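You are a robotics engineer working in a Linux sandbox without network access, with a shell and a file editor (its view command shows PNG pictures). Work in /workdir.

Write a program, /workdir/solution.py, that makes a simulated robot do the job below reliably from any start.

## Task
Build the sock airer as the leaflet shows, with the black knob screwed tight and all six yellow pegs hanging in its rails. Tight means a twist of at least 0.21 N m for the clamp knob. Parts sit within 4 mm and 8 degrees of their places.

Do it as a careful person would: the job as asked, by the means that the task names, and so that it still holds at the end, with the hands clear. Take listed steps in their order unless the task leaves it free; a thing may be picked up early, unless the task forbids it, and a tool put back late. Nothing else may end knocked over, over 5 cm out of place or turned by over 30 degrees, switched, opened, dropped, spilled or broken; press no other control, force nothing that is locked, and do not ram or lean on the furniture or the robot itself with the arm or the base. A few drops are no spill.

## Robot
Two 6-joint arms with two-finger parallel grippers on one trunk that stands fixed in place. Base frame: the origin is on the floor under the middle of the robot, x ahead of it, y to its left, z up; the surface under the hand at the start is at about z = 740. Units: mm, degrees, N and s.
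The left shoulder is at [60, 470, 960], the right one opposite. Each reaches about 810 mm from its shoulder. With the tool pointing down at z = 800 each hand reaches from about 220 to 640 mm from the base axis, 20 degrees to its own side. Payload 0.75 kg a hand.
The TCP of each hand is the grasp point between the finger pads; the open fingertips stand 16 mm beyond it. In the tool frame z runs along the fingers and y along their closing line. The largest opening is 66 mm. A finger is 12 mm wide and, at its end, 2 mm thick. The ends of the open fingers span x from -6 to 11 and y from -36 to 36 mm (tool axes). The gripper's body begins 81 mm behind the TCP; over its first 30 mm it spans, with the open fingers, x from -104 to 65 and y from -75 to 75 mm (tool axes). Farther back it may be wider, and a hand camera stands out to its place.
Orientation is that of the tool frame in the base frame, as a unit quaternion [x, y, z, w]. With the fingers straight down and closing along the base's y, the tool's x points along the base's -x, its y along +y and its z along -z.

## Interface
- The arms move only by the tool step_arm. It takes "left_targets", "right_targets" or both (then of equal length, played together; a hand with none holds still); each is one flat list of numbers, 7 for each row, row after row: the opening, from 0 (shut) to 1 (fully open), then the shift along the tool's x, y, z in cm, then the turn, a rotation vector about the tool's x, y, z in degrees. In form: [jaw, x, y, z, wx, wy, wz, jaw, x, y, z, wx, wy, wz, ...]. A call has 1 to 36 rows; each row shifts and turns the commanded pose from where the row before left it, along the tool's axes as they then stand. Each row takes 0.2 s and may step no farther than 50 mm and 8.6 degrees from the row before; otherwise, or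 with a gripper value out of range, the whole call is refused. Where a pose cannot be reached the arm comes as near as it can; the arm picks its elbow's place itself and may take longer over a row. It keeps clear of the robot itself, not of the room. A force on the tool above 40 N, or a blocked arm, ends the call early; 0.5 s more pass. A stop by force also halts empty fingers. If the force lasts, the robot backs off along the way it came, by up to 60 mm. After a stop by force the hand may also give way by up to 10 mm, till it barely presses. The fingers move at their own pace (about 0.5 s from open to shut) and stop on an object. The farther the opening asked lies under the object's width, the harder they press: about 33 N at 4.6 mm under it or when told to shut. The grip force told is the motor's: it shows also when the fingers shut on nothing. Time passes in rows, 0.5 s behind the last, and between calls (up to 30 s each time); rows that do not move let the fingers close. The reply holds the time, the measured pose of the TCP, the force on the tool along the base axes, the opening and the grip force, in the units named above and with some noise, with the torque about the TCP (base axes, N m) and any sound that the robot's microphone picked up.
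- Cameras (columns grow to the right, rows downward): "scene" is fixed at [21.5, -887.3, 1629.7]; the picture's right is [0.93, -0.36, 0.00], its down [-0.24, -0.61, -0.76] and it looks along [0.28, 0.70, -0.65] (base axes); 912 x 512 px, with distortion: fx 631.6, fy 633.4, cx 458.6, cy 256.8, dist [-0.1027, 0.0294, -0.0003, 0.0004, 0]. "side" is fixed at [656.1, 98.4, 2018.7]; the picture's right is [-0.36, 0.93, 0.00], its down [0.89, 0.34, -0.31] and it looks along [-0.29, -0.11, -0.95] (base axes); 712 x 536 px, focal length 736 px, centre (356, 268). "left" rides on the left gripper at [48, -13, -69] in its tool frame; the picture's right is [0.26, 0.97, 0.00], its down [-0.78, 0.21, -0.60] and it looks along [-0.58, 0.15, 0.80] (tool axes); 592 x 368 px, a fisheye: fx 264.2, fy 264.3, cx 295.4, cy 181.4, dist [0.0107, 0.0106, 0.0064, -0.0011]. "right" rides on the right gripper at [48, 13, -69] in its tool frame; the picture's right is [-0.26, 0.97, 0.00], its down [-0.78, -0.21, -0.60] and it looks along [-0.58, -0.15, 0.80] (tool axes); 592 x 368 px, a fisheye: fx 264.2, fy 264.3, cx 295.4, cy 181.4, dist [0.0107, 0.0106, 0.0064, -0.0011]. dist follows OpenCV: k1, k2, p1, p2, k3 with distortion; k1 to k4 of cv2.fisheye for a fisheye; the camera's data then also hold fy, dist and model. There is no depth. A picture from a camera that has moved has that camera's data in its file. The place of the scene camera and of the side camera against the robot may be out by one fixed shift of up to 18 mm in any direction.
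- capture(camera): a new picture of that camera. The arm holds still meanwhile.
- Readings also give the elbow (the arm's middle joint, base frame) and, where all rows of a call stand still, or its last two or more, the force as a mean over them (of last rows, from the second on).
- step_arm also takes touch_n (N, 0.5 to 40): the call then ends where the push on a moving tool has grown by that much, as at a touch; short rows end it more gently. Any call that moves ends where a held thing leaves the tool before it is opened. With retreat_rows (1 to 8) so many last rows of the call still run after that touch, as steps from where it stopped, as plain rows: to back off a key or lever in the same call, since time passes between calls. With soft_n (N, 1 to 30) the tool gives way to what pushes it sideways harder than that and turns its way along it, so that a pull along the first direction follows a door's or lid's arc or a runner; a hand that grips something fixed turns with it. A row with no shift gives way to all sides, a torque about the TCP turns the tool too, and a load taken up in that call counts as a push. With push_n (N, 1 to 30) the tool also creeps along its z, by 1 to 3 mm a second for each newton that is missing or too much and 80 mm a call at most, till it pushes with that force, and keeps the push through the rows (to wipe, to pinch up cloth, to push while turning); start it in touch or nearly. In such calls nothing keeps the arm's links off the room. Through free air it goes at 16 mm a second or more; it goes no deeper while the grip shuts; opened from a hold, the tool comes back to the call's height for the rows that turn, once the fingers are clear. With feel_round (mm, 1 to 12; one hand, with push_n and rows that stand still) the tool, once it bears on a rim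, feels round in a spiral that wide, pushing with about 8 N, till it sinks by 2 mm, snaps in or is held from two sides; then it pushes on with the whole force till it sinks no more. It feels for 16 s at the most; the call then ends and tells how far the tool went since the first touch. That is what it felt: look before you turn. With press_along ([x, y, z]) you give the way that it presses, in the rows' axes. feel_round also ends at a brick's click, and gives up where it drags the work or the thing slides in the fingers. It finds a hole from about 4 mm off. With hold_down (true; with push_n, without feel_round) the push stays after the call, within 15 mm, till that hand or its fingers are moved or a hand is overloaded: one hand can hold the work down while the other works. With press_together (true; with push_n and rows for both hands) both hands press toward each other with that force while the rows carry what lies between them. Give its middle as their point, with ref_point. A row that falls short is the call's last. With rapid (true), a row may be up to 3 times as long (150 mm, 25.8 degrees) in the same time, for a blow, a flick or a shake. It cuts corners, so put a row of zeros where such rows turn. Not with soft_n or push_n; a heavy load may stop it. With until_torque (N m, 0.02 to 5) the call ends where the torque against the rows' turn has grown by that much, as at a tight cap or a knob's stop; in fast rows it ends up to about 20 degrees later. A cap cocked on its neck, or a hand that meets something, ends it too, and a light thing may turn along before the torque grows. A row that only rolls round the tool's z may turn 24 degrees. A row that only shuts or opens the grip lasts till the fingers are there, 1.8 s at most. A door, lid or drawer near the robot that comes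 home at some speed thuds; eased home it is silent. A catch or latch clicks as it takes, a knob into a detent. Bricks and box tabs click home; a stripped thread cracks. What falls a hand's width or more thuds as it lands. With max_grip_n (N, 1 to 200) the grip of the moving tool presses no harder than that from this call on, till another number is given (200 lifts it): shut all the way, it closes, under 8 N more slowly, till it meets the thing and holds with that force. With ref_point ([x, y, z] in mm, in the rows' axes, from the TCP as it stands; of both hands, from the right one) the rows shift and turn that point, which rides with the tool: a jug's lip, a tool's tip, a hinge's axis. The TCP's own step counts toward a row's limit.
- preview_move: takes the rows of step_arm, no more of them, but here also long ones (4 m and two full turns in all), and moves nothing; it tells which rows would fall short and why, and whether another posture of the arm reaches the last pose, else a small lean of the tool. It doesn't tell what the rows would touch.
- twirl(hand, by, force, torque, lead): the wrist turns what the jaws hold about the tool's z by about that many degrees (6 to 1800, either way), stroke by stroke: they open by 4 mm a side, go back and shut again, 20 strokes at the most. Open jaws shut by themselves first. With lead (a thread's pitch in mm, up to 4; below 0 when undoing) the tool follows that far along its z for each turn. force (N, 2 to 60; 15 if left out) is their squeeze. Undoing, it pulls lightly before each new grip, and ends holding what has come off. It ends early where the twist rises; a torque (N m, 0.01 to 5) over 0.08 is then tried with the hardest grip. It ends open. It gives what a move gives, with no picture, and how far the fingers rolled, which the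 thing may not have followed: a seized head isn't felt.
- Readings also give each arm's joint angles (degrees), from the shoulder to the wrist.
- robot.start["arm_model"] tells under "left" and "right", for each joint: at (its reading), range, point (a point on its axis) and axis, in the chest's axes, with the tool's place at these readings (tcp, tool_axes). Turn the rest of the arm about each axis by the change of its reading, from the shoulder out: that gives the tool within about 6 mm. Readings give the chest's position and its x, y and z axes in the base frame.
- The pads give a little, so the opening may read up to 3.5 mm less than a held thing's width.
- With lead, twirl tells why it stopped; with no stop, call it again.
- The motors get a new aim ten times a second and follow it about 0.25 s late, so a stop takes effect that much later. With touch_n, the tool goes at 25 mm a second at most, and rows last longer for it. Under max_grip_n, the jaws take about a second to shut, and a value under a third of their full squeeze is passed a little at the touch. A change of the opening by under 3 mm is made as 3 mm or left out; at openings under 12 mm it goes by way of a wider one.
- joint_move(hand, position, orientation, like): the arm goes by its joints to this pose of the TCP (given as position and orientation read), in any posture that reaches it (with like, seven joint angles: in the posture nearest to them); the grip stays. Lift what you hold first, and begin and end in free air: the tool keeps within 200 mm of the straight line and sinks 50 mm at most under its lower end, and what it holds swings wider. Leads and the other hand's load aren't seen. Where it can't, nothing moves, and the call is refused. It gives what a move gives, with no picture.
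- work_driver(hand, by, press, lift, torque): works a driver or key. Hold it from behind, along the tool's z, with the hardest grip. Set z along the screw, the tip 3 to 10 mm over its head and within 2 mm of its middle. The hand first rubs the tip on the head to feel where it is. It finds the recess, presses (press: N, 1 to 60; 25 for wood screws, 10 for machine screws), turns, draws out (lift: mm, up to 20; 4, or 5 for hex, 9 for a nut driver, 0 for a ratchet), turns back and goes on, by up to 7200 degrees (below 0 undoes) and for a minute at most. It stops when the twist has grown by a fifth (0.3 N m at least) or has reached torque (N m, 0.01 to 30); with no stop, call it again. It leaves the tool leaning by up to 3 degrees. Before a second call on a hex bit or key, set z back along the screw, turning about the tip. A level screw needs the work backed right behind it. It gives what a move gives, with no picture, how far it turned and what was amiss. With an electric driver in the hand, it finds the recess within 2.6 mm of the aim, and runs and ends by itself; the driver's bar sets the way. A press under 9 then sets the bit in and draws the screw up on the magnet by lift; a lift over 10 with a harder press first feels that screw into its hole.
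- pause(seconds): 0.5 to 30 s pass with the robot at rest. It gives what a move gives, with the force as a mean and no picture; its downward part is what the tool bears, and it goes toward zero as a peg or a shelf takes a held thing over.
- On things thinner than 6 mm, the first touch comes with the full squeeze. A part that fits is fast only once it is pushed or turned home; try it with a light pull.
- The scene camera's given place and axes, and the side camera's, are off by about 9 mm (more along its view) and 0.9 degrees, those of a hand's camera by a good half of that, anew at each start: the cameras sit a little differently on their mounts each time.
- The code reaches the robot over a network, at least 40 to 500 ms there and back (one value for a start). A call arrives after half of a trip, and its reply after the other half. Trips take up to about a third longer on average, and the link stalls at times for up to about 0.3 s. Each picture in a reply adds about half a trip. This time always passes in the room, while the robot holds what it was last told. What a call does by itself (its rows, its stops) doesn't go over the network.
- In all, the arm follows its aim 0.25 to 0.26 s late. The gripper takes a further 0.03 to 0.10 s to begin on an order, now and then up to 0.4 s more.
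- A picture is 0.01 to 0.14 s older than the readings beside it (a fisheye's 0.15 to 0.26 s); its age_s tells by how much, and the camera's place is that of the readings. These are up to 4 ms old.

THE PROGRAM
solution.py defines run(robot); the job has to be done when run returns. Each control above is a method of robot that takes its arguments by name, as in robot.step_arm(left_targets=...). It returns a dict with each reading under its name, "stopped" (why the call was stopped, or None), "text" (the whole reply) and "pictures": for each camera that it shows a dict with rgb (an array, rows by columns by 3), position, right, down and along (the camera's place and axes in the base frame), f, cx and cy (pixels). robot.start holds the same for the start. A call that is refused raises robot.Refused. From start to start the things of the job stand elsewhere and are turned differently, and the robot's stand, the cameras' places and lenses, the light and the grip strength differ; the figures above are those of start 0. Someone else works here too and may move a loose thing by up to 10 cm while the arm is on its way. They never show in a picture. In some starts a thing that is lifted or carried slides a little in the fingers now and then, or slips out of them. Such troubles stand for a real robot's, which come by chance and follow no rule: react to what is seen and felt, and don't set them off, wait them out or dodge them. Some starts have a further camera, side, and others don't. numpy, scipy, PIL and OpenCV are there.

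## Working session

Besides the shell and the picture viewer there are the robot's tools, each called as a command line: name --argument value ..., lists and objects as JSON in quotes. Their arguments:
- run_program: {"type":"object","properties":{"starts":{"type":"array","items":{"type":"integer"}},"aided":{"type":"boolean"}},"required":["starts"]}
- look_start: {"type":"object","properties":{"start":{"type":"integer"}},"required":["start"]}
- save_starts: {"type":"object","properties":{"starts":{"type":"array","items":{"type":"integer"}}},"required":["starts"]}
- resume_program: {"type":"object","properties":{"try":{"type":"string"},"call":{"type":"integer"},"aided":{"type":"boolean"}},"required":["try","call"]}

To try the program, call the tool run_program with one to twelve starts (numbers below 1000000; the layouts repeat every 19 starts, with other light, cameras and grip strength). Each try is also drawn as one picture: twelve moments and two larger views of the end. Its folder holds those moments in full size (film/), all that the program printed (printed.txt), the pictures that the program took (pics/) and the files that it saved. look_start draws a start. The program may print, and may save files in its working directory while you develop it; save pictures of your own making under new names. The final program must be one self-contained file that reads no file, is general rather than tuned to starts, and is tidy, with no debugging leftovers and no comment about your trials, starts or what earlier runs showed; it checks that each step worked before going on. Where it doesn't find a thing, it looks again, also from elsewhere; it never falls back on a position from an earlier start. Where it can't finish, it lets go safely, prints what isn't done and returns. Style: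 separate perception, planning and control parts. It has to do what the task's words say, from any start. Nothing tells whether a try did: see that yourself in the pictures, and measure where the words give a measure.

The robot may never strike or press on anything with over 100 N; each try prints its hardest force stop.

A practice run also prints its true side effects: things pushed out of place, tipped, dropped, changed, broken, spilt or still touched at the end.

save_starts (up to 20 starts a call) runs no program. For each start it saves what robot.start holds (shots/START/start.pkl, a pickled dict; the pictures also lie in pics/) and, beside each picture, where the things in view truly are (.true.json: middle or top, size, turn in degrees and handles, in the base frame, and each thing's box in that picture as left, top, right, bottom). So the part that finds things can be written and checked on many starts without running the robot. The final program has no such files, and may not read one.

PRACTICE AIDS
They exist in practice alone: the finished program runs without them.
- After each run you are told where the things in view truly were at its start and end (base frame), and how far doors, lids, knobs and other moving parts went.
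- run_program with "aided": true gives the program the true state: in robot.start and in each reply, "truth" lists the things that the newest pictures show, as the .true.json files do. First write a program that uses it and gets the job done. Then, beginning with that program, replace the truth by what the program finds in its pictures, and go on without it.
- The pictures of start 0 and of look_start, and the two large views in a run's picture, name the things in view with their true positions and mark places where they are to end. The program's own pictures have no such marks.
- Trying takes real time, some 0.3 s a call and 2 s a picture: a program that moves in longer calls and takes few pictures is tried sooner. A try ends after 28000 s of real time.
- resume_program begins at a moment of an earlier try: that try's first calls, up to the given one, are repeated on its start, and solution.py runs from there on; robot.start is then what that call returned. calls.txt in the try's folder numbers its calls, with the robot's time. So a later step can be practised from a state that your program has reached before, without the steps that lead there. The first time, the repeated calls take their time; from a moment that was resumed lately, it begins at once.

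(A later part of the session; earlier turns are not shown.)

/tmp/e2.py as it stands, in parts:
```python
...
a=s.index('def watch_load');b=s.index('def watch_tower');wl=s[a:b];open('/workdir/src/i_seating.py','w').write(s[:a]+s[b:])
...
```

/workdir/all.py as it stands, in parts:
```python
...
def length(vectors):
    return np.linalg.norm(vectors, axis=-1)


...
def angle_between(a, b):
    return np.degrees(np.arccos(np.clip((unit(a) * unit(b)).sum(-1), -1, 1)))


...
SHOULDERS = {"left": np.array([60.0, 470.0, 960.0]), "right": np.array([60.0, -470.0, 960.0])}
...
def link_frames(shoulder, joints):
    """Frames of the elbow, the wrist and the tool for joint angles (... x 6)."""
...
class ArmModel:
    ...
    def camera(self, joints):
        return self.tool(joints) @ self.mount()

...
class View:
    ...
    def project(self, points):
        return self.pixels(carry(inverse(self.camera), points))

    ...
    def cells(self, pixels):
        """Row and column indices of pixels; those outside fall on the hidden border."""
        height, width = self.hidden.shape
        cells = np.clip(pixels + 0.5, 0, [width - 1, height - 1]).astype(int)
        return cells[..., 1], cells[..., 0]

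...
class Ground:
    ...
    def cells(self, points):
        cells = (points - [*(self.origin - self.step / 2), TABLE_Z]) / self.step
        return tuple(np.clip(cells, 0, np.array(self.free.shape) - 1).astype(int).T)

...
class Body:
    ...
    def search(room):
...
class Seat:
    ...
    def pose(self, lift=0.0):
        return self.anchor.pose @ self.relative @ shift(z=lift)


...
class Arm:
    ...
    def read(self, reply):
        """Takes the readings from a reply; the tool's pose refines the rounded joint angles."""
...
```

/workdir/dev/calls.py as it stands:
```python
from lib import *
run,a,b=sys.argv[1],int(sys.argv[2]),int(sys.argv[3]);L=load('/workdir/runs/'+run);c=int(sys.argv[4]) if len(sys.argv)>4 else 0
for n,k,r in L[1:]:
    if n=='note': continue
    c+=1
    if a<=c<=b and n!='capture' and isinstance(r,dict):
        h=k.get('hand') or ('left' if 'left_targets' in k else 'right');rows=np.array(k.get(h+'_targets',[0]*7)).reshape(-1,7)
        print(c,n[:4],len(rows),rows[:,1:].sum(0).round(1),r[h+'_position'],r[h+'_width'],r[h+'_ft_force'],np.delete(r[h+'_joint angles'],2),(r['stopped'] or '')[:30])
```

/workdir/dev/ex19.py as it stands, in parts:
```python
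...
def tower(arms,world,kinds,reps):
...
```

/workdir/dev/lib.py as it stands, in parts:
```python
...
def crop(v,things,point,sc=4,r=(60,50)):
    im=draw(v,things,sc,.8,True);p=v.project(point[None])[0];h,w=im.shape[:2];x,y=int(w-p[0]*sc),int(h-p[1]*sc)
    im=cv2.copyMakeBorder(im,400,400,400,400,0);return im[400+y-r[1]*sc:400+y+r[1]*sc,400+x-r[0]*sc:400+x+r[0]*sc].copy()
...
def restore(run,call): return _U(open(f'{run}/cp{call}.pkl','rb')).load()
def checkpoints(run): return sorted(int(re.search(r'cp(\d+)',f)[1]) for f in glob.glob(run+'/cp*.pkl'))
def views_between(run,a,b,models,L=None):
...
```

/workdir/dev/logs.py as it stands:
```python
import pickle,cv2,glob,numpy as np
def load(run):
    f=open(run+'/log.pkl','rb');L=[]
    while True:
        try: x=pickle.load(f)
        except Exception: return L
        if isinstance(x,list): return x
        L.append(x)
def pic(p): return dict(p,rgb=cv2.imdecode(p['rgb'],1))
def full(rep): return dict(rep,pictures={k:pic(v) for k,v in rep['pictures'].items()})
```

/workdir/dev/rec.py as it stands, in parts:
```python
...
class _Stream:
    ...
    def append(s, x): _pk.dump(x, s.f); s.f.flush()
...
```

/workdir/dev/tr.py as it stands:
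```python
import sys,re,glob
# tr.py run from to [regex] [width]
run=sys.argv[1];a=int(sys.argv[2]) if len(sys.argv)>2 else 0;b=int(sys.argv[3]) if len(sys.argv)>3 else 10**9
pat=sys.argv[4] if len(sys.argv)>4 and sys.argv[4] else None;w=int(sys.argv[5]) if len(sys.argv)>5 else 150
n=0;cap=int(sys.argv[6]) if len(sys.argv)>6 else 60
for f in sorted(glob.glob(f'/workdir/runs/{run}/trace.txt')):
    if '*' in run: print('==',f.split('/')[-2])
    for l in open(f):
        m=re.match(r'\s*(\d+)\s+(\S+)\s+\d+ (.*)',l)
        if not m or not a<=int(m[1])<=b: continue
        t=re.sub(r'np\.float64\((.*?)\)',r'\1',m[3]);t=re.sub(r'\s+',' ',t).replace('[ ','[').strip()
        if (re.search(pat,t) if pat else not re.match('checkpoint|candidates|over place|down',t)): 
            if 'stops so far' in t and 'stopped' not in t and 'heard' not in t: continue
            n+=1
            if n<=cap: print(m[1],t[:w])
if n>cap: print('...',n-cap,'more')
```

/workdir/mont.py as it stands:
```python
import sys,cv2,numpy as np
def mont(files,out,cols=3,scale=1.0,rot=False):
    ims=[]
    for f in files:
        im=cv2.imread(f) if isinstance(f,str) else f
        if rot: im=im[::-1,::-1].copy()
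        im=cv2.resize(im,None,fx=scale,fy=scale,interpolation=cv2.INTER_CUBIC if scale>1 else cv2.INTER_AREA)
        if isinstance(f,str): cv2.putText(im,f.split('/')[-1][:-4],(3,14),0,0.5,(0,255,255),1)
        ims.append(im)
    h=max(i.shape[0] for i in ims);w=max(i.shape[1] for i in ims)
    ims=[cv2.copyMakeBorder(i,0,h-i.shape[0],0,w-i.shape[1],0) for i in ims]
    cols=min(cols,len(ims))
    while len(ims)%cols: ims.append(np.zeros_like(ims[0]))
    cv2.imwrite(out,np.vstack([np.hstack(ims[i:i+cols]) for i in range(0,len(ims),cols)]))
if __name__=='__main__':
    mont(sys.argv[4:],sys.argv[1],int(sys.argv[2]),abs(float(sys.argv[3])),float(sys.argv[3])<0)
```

View /workdir/view/a.png

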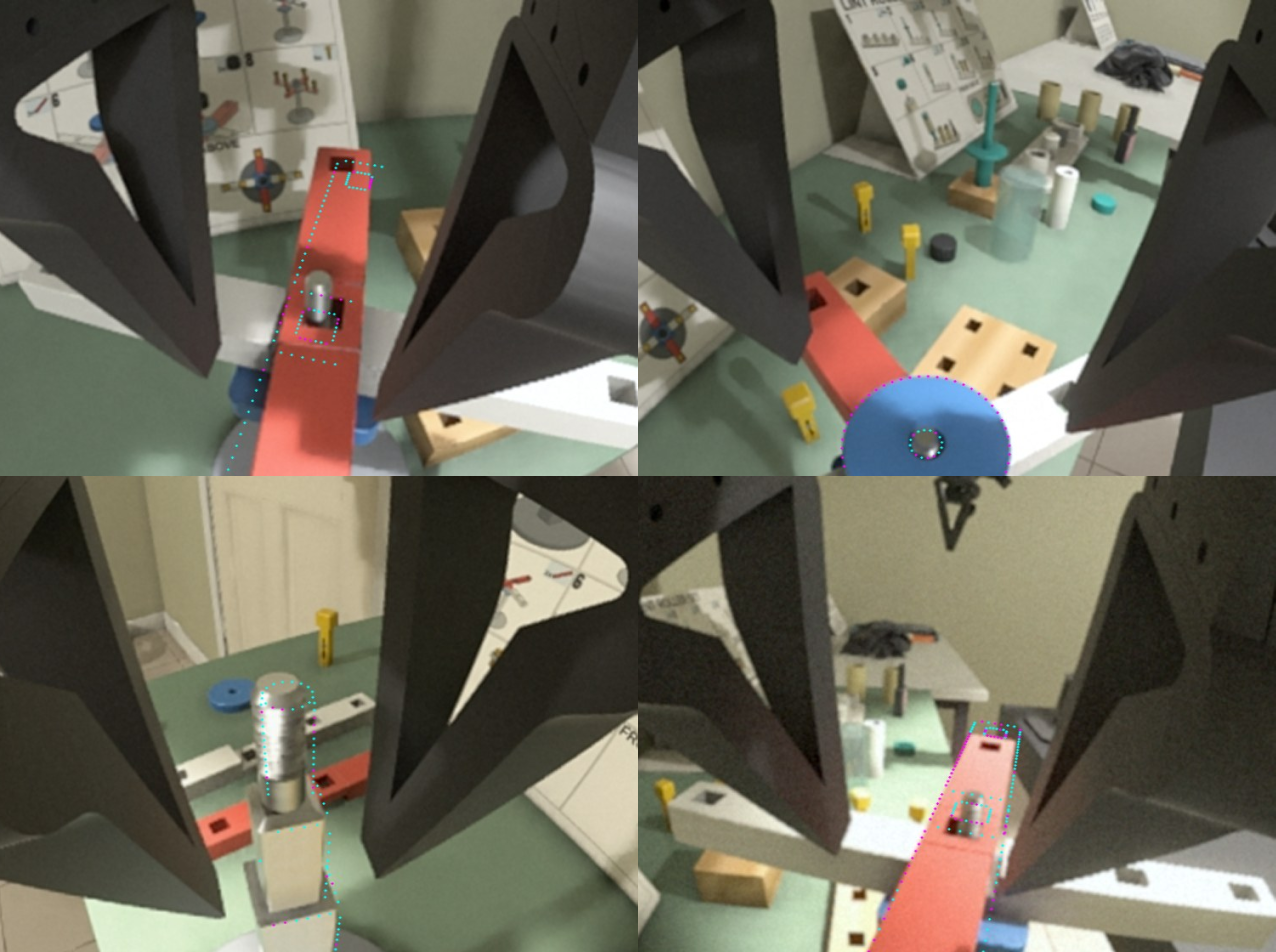

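```bash
cd /workdir; python - <<'EOF'
import glob,re,collections
for pat in ('03[234]_*','037_*'):
    att=collections.defaultdict(list);low=collections.defaultdict(list)
    for r in sorted(glob.glob('runs/'+pat)):
        kind=None
        for l in open(r+'/trace.txt'):
            m=re.search(r'RESULT (\D+) \d+ (\d+) (True|False) \w+ \[\s*(\S+)\s+(\S+)\s+(\S+)\s+(\S+)',l)
            if m:
                kind=m[1];att[kind].append((m[3]=='True',float(m[6]),float(m[7])))
            m=re.search(r'lowered \[\s*(\S+)\s+(\S+)\s+(\S+)',l)
            if m: z=float(m[3])
            m=re.search(r'SEATED (\D+) (\S+) (\S+)',l)
            if m and m[1] not in('peg','knob'): low[m[1]].append((z,float(m[2]),float(m[3])))
    print(pat,{k:f'{sum(a[0] for a in v)}/{len(v)}' for k,v in att.items()})
    for k in('post','peg'):
        print('  ',k,{f'{a}-{b}':f'{sum(x[0] for x in att[k] if a<=x[1]<b)}/{sum(a<=x[1]<b for x in att[k])}' for a,b in((0,52),(52,60),(60,70),(70,150))})
    for k,v in low.items(): print('  ',k,'z',sorted(round(x[0]) for x in v)[-7:],'lift',sorted(round(x[1]) for x in v)[-4:],'sup',sorted(x[2] for x in v)[:4])
EOF
python dev/tr.py 037_start30 143 176 "load|hover|tap|RESULT" 105 36
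```

```text
03[234]_* {'post': '23/30', 'hub': '23/23', 'white rail': '22/31', 'red rail': '23/23', 'disc': '21/37', 'knob': '21/45', 'peg': '131/167'}
   post {'0-52': '0/0', '52-60': '3/3', '60-70': '6/6', '70-150': '14/21'}
   peg {'0-52': '3/3', '52-60': '8/14', '60-70': '38/52', '70-150': '82/98'}
   post z [1, 2, 2, 2, 2, 6, 18] lift [1, 1, 1, 1] sup [0.48, 0.51, 0.55, 0.55]
   hub z [29, 31, 32, 34, 36, 37, 37] lift [1, 1, 1, 2] sup [0.61, 0.64, 0.66, 0.66]
   white rail z [1, 2, 2, 2, 3, 4, 9] lift [1, 1, 2, 2] sup [0.42, 0.61, 0.65, 0.66]
   red rail z [6, 6, 7, 8, 8, 8, 16] lift [3, 4, 9, 12] sup [0.42, 0.46, 0.47, 0.56]
   disc z [1, 1, 1, 2, 2, 2, 2] lift [0, 0, 1, 2] sup [0.57, 0.58, 0.59, 0.63]
037_* {'post': '9/16', 'hub': '9/9', 'white rail': '9/9', 'red rail': '10/10', 'disc': '9/9', 'knob': '7/15', 'peg': '36/42'}
   post {'0-52': '0/3', '52-60': '2/3', '60-70': '2/3', '70-150': '5/7'}
   peg {'0-52': '0/1', '52-60': '0/0', '60-70': '10/10', '70-150': '26/31'}
   post z [1, 1, 1, 1, 1, 2, 5] lift [0, 0, 0, 0] sup [0.21, 0.29, 0.49, 0.54]
   hub z [1, 1, 1, 2, 7, 8, 37] lift [0, 1, 1, 1] sup [0.63, 0.65, 0.68, 0.72]
   white rail z [-1, 0, 0, 0, 0, 1, 4] lift [1, 1, 2, 3] sup [0.66, 0.67, 0.67, 0.69]
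   red rail z [5, 5, 5, 5, 6, 8, 13] lift [0, 0, 1, 16] sup [0.17, 0.32, 0.49, 0.61]
   disc z [-1, 0, 0, 1, 1, 1, 8] lift [0, 0, 0, 8] sup [0.58, 0.62, 0.66, 0.66]
146 load post 0.63 [-0.63 0.01 -1.71 -0.78 0.02 0.74]
148 load post 0.82 [0.05 -0.26 0. -0.28 0.19 0.16]
148 hover [2.35 0.87 -3.61 0.21 -0.17 -0.18]
150 load post 0.82 [-0.01 0.01 0.02 0.01 0.02 0.03]
150 hover [0.92 0.73 1.01 0.25 0.05 -0.18]
151 tap (-3.0, 0) [-3.05 -0.45 2.37] -0.16 -1.10 [-0.02 0.44 0.17 -0.11 -0.1 -0. ]
152 tap (-3.0, 0) [-2.43 -1.41 1.89] -0.11 1.01 [-0.13 0.52 0.12 0.19 -0.29 -0.2 ]
153 tap (-1.7, 0) [-2.73 0.06 1.81] -0.25 3.18 [0. 0.52 0.12 -0.1 0.01 0.11]
154 tap (-0.4, 0) [-1.55 1.07 1.7 ] -0.21 -0.80 [0.09 0.51 0.1 -0. 0.19 0.11]
155 tap (0.9, 0) [-0.96 1.13 1.71] -0.02 2.94 [0.23 0.52 0.11 -0.17 0.2 0.11]
156 tap (2.2, 0) [1.03 2.25 1.46] -0.13 0.64 [0.43 0.48 0.19 -0.18 0.3 0.41]
157 tap (3.4, 0) [2.91 3.85 1.36] 0.20 2.08 [0.61 0.49 0.12 -0.1 0.62 0.2 ]
158 tap (4, 1.5) [4.31 4.07 1.32] -1.28 1.22 [0.6 0.49 0.09 0. 0.69 1.71]
159 tap (4.5, -1.5) [3.91 4.52 1.42] 1.81 0.97 [0.8 0.49 0.11 -0.08 0.72 -1.29]
160 tap (5, 3) [4. 4.97 0.96] -2.78 0.17 [0.61 0.57 -0.02 -0.2 0.99 3.29]
161 tap (5.5, -3) [3.22 6.38 -1.03] 3.35 1.68 [0.92 0.78 0.01 -0.18 1.02 -2.79]
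162 tap (5.5, -3) [3.26 6.33 -1.02] 3.35 0.99 [0.92 0.78 0.01 -0.18 1.01 -2.79]
163 tap (6, 0) [3.96 6.78 -3.2 ] 0.56 -0.38 [0.83 1.09 -0.21 -0.18 1.2 0.01]
163 RESULT post 1 0 False right [70. 38. 62. -13. 64. 9.]
165 load post 0.67 [-0.7 0.11 0.4 0.44 -0.32 0.05]
167 load post 0.60 [-0.55 -0.26 0.19 0.41 -1.69 -0.6 ]
167 hover [-0.85 -3.68 1.97 -1.91 0.52 0.65]
169 load post 0.74 [1.39 0.32 -0.38 0.22 -1.21 -0.21]
169 hover [0.35 -0.31 -0.4 -0.79 0.42 0.11]
170 tap (-4.0, 0) [-3.93 -3.12 1.3 ] -0.06 -2.22 [-0.02 0.55 -0.07 0. 0.01 0.2 ]
171 tap (-4.0, 0) [-3.59 -4.75 1.15] -0.02 2.82 [-0.01 0.61 -0.09 -0. -0.29 0.2 ]
172 tap (-1.7, 0) [-2.92 -2.56 1.19] 0.09 0.60 [0.14 0.62 -0.19 -0.09 0.21 0.2 ]
173 tap (-0.4, 0) [-1.1 -1.66 0.98] 0.06 0.42 [0.32 0.72 -0.38 -0.09 0.5 0.39]
174 tap (0.9, 0) [0.49 -1.55 -0.28] 0.14 3.55 [0.42 0.95 -0.58 0. 0.6 0.39]
175 tap (0.9, 0) [0.82 0.26 -5.74] 0.33 -1.30 [0.49 1.46 -0.56 -0. 0.61 0.29]
176 RESULT post 1 1 False right [65. 45. 48. -4. 75. 3.]
```

```bash
cd /workdir; for s in 30 29 49 50 51 53 54 55 56; do awk -v s=$s '/RESULT post/{print s, last, "|", $7,$8,$9; last=""} /upright/{if(last=="")last="up"; last=last" "$5" "$6" "$7" "$8" "$9} /SEATED post/{exit}' runs/037_start$s/trace.txt | cut -c1-140; done; python dev/tr.py 037_start55 336 354 "gripped|load|hover|tap|RESULT" 120 18
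```

```text
30  | 0 False right
30 up [ 0.7 -1.57 -3.62 -0.48 | 1 False right
30 up [ 1.17 -1.63 -4.64 -0.09 | 2 False right
30 up [ 1.33 -4.38 -2.83 -0.6 | 3 False right
30 up [ 0.76 -1.97 -2.62 -0.42 | 0 False right
30 up [ 1.21 -0.82 -5.83 -0.29 [ 0.72 -0.16 -15.21 -0.23 | 1 True right
29 up [ 0.87 -0.58 -8.62 0.13 [ 1.06 -0.36 -15.51 -0.2 | 0 True right
49 up [ 0.08 1.64 -10.26 0.22 [ 1.76 1.03 -12.06 0.19 | 0 True right
50 up [-2.11 1.17 -6.79 0.07 0.27 [ -0.55 0.82 -14.17 0.16 | 0 True right
51 up [ -0.13 -1.46 -11.1 -0.33 [ -0.41 -1.1 -16.23 -0.11 | 0 True right
53 up [ -0.11 -1.97 -10.67 0. [ 0.31 -1.54 -15.11 -0.05 | 0 True right
54  | 0 False right
54  | 1 False right
54 up [ 0.22 1.14 -6.65 0.16 [ 0.65 0.32 -14.16 0.24 | 2 True right
55 up [ 0.55 -0.64 -9.81 0. [ 0.4 -0.63 -15.22 -0.19 | 0 True right
56 up [ 0.53 -0.61 -12.79 0.07 [ 0.34 -0.47 -15.86 0.08 | 0 True right
336 load knob 0.61 [0.21 -0.24 -2.28 -0.02 -0.57 -0.05]
338 load knob 0.69 [0.43 0.17 -1.12 -0.1 -0.92 -0.31]
338 hover [-1. 1.63 0.25 1.14 0.85 0.4 ]
340 load knob 0.67 [0.06 -0.03 -0.1 -0.08 -0.08 -0.21]
340 hover [-0.02 2.25 0.47 0.11 0.21 0.23]
341 hover [0.66 -0.54 -0.62 -0.05 -0.07 0.17]
342 tap (-1.8, 0) [-0.77 -2.71 3.22] 0.12 1.31 [0. 0.42 -0.1 -0.12 -0.01 0.09]
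343 tap (-1.8, 0) [-0.71 -3.53 3.43] 0.18 3.20 [0. 0.52 -0.19 -0.4 -0. 0.1 ]
344 tap (-1.0, 0) [-0.03 -3.55 3.37] 0.15 3.10 [0.11 0.71 -0.41 -0.62 0.18 0.18]
345 tap (-1.0, 0) [0.51 -3.8 3.26] 0.17 4.16 [0.1 0.82 -0.6 -0.52 0.19 0.08]
346 tap (-0.30000000000000004, 0) [1.01 -2.92 3.33] 0.13 4.20 [0.16 0.79 -0.65 -0.31 0.27 0.09]
347 tap (0.3999999999999999, 0) [1.24 -2.75 3.24] 0.14 5.19 [0.21 0.81 -0.63 -0.42 0.27 0.19]
348 tap (1.0999999999999996, 0) [1.81 -2.94 3.37] 0.43 3.71 [0.24 0.85 -0.69 -0.49 0.19 -0.1 ]
349 tap (1.7999999999999998, 0) [2.25 -2.3 3.31] 0.46 5.25 [0.3 0.84 -0.68 -0.41 0.2 -0.1 ]
350 tap (2.5, 0) [2.49 -2.02 3.35] 0.37 5.09 [0.33 0.83 -0.68 -0.4 0.21 0.09]
351 tap (3.1999999999999993, 0) [2.62 -1.66 3.23] 0.55 4.65 [0.38 0.81 -0.61 -0.43 0.19 -0.11]
352 tap (3.8999999999999995, 0) [2.82 -1.45 3.23] 0.64 5.31 [0.4 0.8 -0.61 -0.42 0.19 -0.2 ]
353 tap (4.6, 0) [3.16 -1.17 3.53] 0.66 6.25 [0.49 0.78 -0.54 -0.63 0.18 -0.01]
... 1 more
```

```bash
cd /workdir; cat > dev/t57.py <<'EOF'
exec(open('/workdir/dev/lib.py').read())
att=collections.defaultdict(list)
for r in sorted(glob.glob('/workdir/runs/03[2-9]_*')+glob.glob('/workdir/runs/0[4-9]*')):
    if r[-11:-8] in('035','036'): continue
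    for l in open(r+'/trace.txt'):
        m=re.search(r'RESULT (\D+) \d+ (\d+) (True|False) (\w+) \[(.*)\]',l)
        if m and not(m[1]=='knob' and r.split('/')[-1]<'037') and m[1] in('peg','post','knob'):
            q=np.array(m[5].split(),float);T=link_frames(SHOULDERS[m[4]],q)[2]
            att[m[1]].append((m[3]=='True',abs(q[3]),angle_between(T[:3,2],-Z),q[2],q[4],int(m[2])))
for k,v in att.items():
    v=np.array(v)
    for name,c,ed in(('q4',1,(0,10,20,30,45,99)),('tilt',2,(0,12,20,28,36,99)),('elbow',3,(0,52,60,68,80,150)),('q5',4,(0,45,60,75,90,150))):
        print(k,name,' '.join(f'<{b}:{int(v[(v[:,c]>=a)&(v[:,c]<b),0].sum())}/{((v[:,c]>=a)&(v[:,c]<b)).sum()}' for a,b in zip(ed,ed[1:])))
EOF
python dev/t57.py; python dev/tr.py 037_start30 821 900 "says|TROUB|RETH|SEATED|over knob|stroke|KNOB" 120 8;  python dev/tr.py 037_start54 345 420 "says|TROUB|candidates knob|direct|look at" 200 6; python dev/tr.py 037_start55 457 530 "candidates knob" 200 6
```

```text
post q4 <10:30/41 <20:2/4 <30:0/1 <45:0/0 <99:0/0
post tilt <12:15/18 <20:17/24 <28:0/2 <36:0/2 <99:0/0
post elbow <52:0/3 <60:5/6 <68:8/9 <80:6/8 <150:13/20
post q5 <45:0/2 <60:2/5 <75:29/35 <90:1/4 <150:0/0
peg q4 <10:121/145 <20:30/42 <30:11/17 <45:5/5 <99:0/0
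peg tilt <12:98/120 <20:19/25 <28:23/35 <36:27/28 <99:0/1
peg elbow <52:3/4 <60:8/14 <68:32/40 <80:78/103 <150:46/48
peg q5 <45:0/0 <60:25/27 <75:26/35 <90:114/144 <150:2/3
knob q4 <10:6/7 <20:1/1 <30:0/0 <45:0/1 <99:0/6
knob tilt <12:5/5 <20:0/0 <28:2/2 <36:0/0 <99:0/8
knob elbow <52:0/0 <60:2/2 <68:1/1 <80:4/11 <150:0/1
knob q5 <45:0/1 <60:0/0 <75:6/13 <90:1/1 <150:0/0
821 SEATED knob 8.01 0.61 [v079]
827 over knob [-0.89 -4.31 -21.01 1.78 1.9 -0.14]
831 TROUBLE the fingers missed the knob ['step', 'screw', 'screw_knob', 'fresh_grip']
872 over knob [-0.99 4.57 7.33 -0.83 -0.69 -0.05]
877 stroke None 29.60 148.79 [-0.06 -0.09 0.18] [-2.96 1.77 7.03]
881 stroke None 29.80 149.29 [0.37 0.07 0.01] [-2.55 2.72 6.59]
885 stroke None 30.90 149.59 [0.3 -0.29 0.07] [-2.87 2.39 7.01]
889 stroke None 29.30 148.98 [-0.1 -0.3 0.13] [-3.14 1.19 6.42]
... 2 more
376 candidates knob [([612.0, -198.0], 0.98, 0.31), ([610.0, -197.0], 0.96, 0.35), ([611.0, 197.0], 0.96, 0.26), ([612.0, 195.0], 0.88, 0.3)]
376 candidates knob [([388.0, -513.0], 1.09, 0.56), ([388.0, -512.0], 1.05, 0.27), ([612.0, -198.0], 0.98, 0.31), ([610.0, -197.0], 0.96, 0.35)]
376 direct knob 6 [388.38 -512.78] 7.74 right
379 look at knob 0.20 [0.9 0.56 0.01 -0. 0.01 -0. ] [v064]
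379 TROUBLE the knob is not where it was ['step', 'add_part', 'seat', 'pick', 'grip', 'look_at']
414 candidates knob [([613.0, 201.0], 0.99, 0.27), ([613.0, -198.0], 0.97, 0.32), ([431.0, -502.0], 0.96, 0.57), ([610.0, -197.0], 0.95, 0.37)]
... 5 more
493 candidates knob [([610.0, 196.0], 0.97, 0.23), ([597.0, -198.0], 0.95, 0.4), ([600.0, -200.0], 0.94, 0.35), ([473.0, -592.0], 0.92, 0.33)]
528 candidates knob [([599.0, -202.0], 0.97, 0.26), ([609.0, 196.0], 0.97, 0.22), ([599.0, -200.0], 0.95, 0.33), ([610.0, 195.0], 0.92, 0.26)]
528 candidates knob [([382.0, -512.0], 1.04, 0.54), ([379.0, -511.0], 0.99, 0.33), ([599.0, -202.0], 0.97, 0.26), ([609.0, 196.0], 0.97, 0.22)]
```

```bash
cd /workdir; grep -h "over knob" runs/03[2347]_*/trace.txt | awk '{$1=$2=$3=$4=$5="";print}' | tr -d '[]' | awk '{printf "(%.0f %.0f %.0f) ",$1,$2,$3}'; echo; python dev/tr.py 037_start30 821 832 "." 150 12; cd dev; python calls.py 037_start30 822 827 | cut -c1-220; cd ..; python - <<'EOF'
exec(open('/workdir/dev/lib.py').read())
for c in [c for c in checkpoints('/workdir/runs/037_start30') if 780<c<880]:
    j=restore('/workdir/runs/037_start30',c);print(c,[a.lag_found.round(1).tolist() for a in j.arms.values()][0])
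EOF
```

```text
(-0 -1 -2) (0 1 -0) (-0 -0 -0) (0 1 -1) (0 0 -0) (1 -0 -1) (-0 -0 -0) (1 0 0) (1 -0 -0) (-1 0 -0) (0 0 1) (-1 -1 1) (-0 0 -0) (0 1 1) (-1 0 0) (1 0 1) (1 1 0) (1 1 1) (-1 0 1) (-0 -1 0) (-0 -1 -0) (1 -1 -0) (-1 -4 -21) (-1 5 7) (-0 0 2) (0 1 -2) (-1 -1 -2) (0 0 -1) (1 1 -0) 
821 watch 875.00 0.59 [-0.89 0.38 0.72] [51. 50.96 49.24 49.35 140.1 ] [v078]
821 SEATED knob 8.01 0.61 [v079]
821 checkpoint 821
824 watch 827.19 0.69 [0.41 -0.01 0.98] [50.94 50.79 49.18 49.25 140.07] [v080]
826 watch 924.84 0.66 [2.02 -1.84 1.69] [50.83 50.63 49.06 49.54 139.59] [v081]
827 over knob [-0.89 -4.31 -21.01 1.78 1.9 -0.14]
831 TROUBLE the fingers missed the knob ['step', 'screw', 'screw_knob', 'fresh_grip']
831 checkpoint 831
822 step 30 [-29.3 -18.6 -14.6   9.8 -13.7 -94.2] [301.7, -491.5, 1084.1] 43.8 [7.9, 0.6, 3.8] [ -4.7 -25.  110.   -0.5  90.3   0.7] 
823 step 27 [ 22.4 -23.5  10.   -0.6   3.4 -77.1] [319.9, 68.5, 994.3] 43.5 [-5.2, 9.4, -2.7] [ 57.6  23.7  69.6  -1.3  85.6 139.8] 
825 step 7 [-0.1  0.6  3.  -0.8 -0.4  0.3] [319.6, 65.0, 991.2] 43.5 [5.4, -4.1, 30.0] [ 57.8  22.2  72.5  -1.2  81.3 140.1] 
827 step 10 [ 0.4  0.3  0.8 -1.2 -1.1  0.5] [319.5, 63.3, 990.7] 43.5 [7.6, -5.3, 37.4] [ 57.9  23.1  71.1  -1.   82.6 139.8] 
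793 [[0.1, 0.1, -0.3, -0.0, 0.2, 0.2], [-0.1, 0.1, -0.5, 0.0, 0.1, -0.3]]
821 [[0.1, 0.1, -0.3, -0.0, 0.2, 0.2], [-0.1, 0.1, -0.5, 0.0, 0.1, -0.3]]
831 [[-0.5, 0.1, -0.3, -0.2, 0.0, 0.0], [-0.1, 1.1, 0.7, 0.0, 0.1, -0.3]]
867 [[-0.5, 0.1, -0.3, -0.2, 0.0, 0.0], [-0.1, 1.1, 0.7, 0.0, 0.1, -0.3]]
```

```bash
cd /workdir; python - <<'EOF'
import cv2,numpy as np
ims=[cv2.imread(f'/workdir/runs/{r}/v{n:03d}.jpg') for r,n in (('037_start30',79),('037_start30',80),('037_start30',81))]
ims=[cv2.resize(i[100:600,350:900],None,fx=.75,fy=.75,interpolation=cv2.INTER_AREA) for i in ims]
cv2.imwrite('/workdir/view/a.png',np.hstack(ims))
EOF
```

```text
(no output)
```

View /workdir/view/a.png

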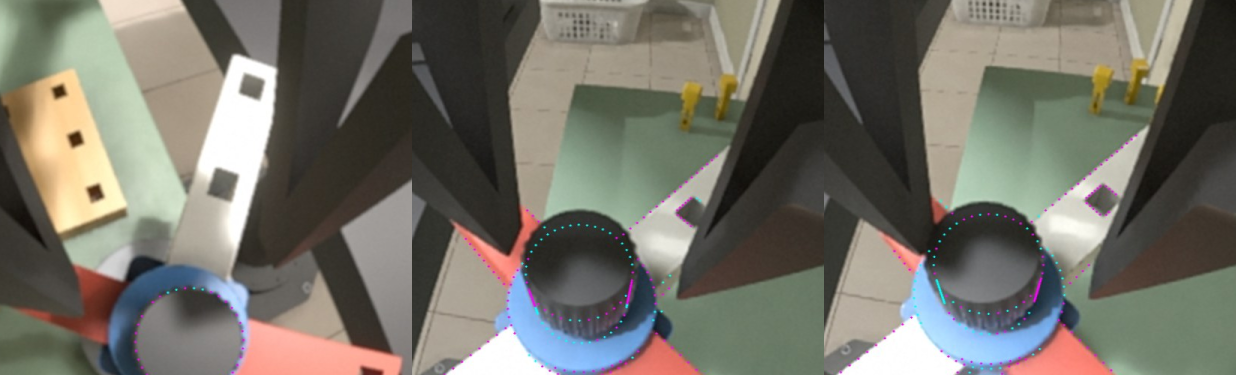

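```bash
cd /workdir; grep "candidates knob" runs/037_start51/trace.txt | head -1 | cut -c1-200; cat > dev/t58.py <<'EOF'
exec(open('/workdir/dev/lib.py').read())
rows=[]
for run,cp,a,b,pt in(('037_start54',None,343,470,(364,-138,792)),('037_start55',None,640,840,(385,-29,772)),('037_start51',None,0,37,(316,-58,751))):
    run='/workdir/runs/'+run;j=restore(run,checkpoints(run)[-1 if a else 1]);vs=views_between(run,a,b,j.models);pt=np.array(pt,float)
    if a: pt=pt+np.append(j.world.tower[0].pose[:2,3]-{54:(323,-58),55:(335,-34)}[int(run[-2:])],0)
    vs=[v for v in vs if not v.hidden[v.cells(v.project(pt[None]))][0]];vs.sort(key=lambda v:length(v.camera[:3,3]-pt));ch=[]
    for v in vs:
        if all(length(v.camera[:3,3]-o.camera[:3,3])>40 for o in ch): ch.append(v)
    print([round(length(v.camera[:3,3]-pt)) for v in ch[:6]])
    rows.append(np.hstack([crop(v,[],pt,4,(26,26)) for v in ch[:6]]))
cv2.imwrite('/workdir/view/a.png',np.vstack(rows))
EOF
python dev/t58.py
```

```text
  37   95.9   22 candidates knob [([315.0, -57.0], 1.15, 0.43), ([591.0, -198.0], 0.98, 0.28), ([612.0, 199.0], 0.98, 0.29), ([589.0, -197.0], 0.95, 0.28)] 
[304, 319, 344, 375, 396, 444]
[236, 266, 283, 301, 340, 343]
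[351, 387, 412, 416, 457, 531]
```

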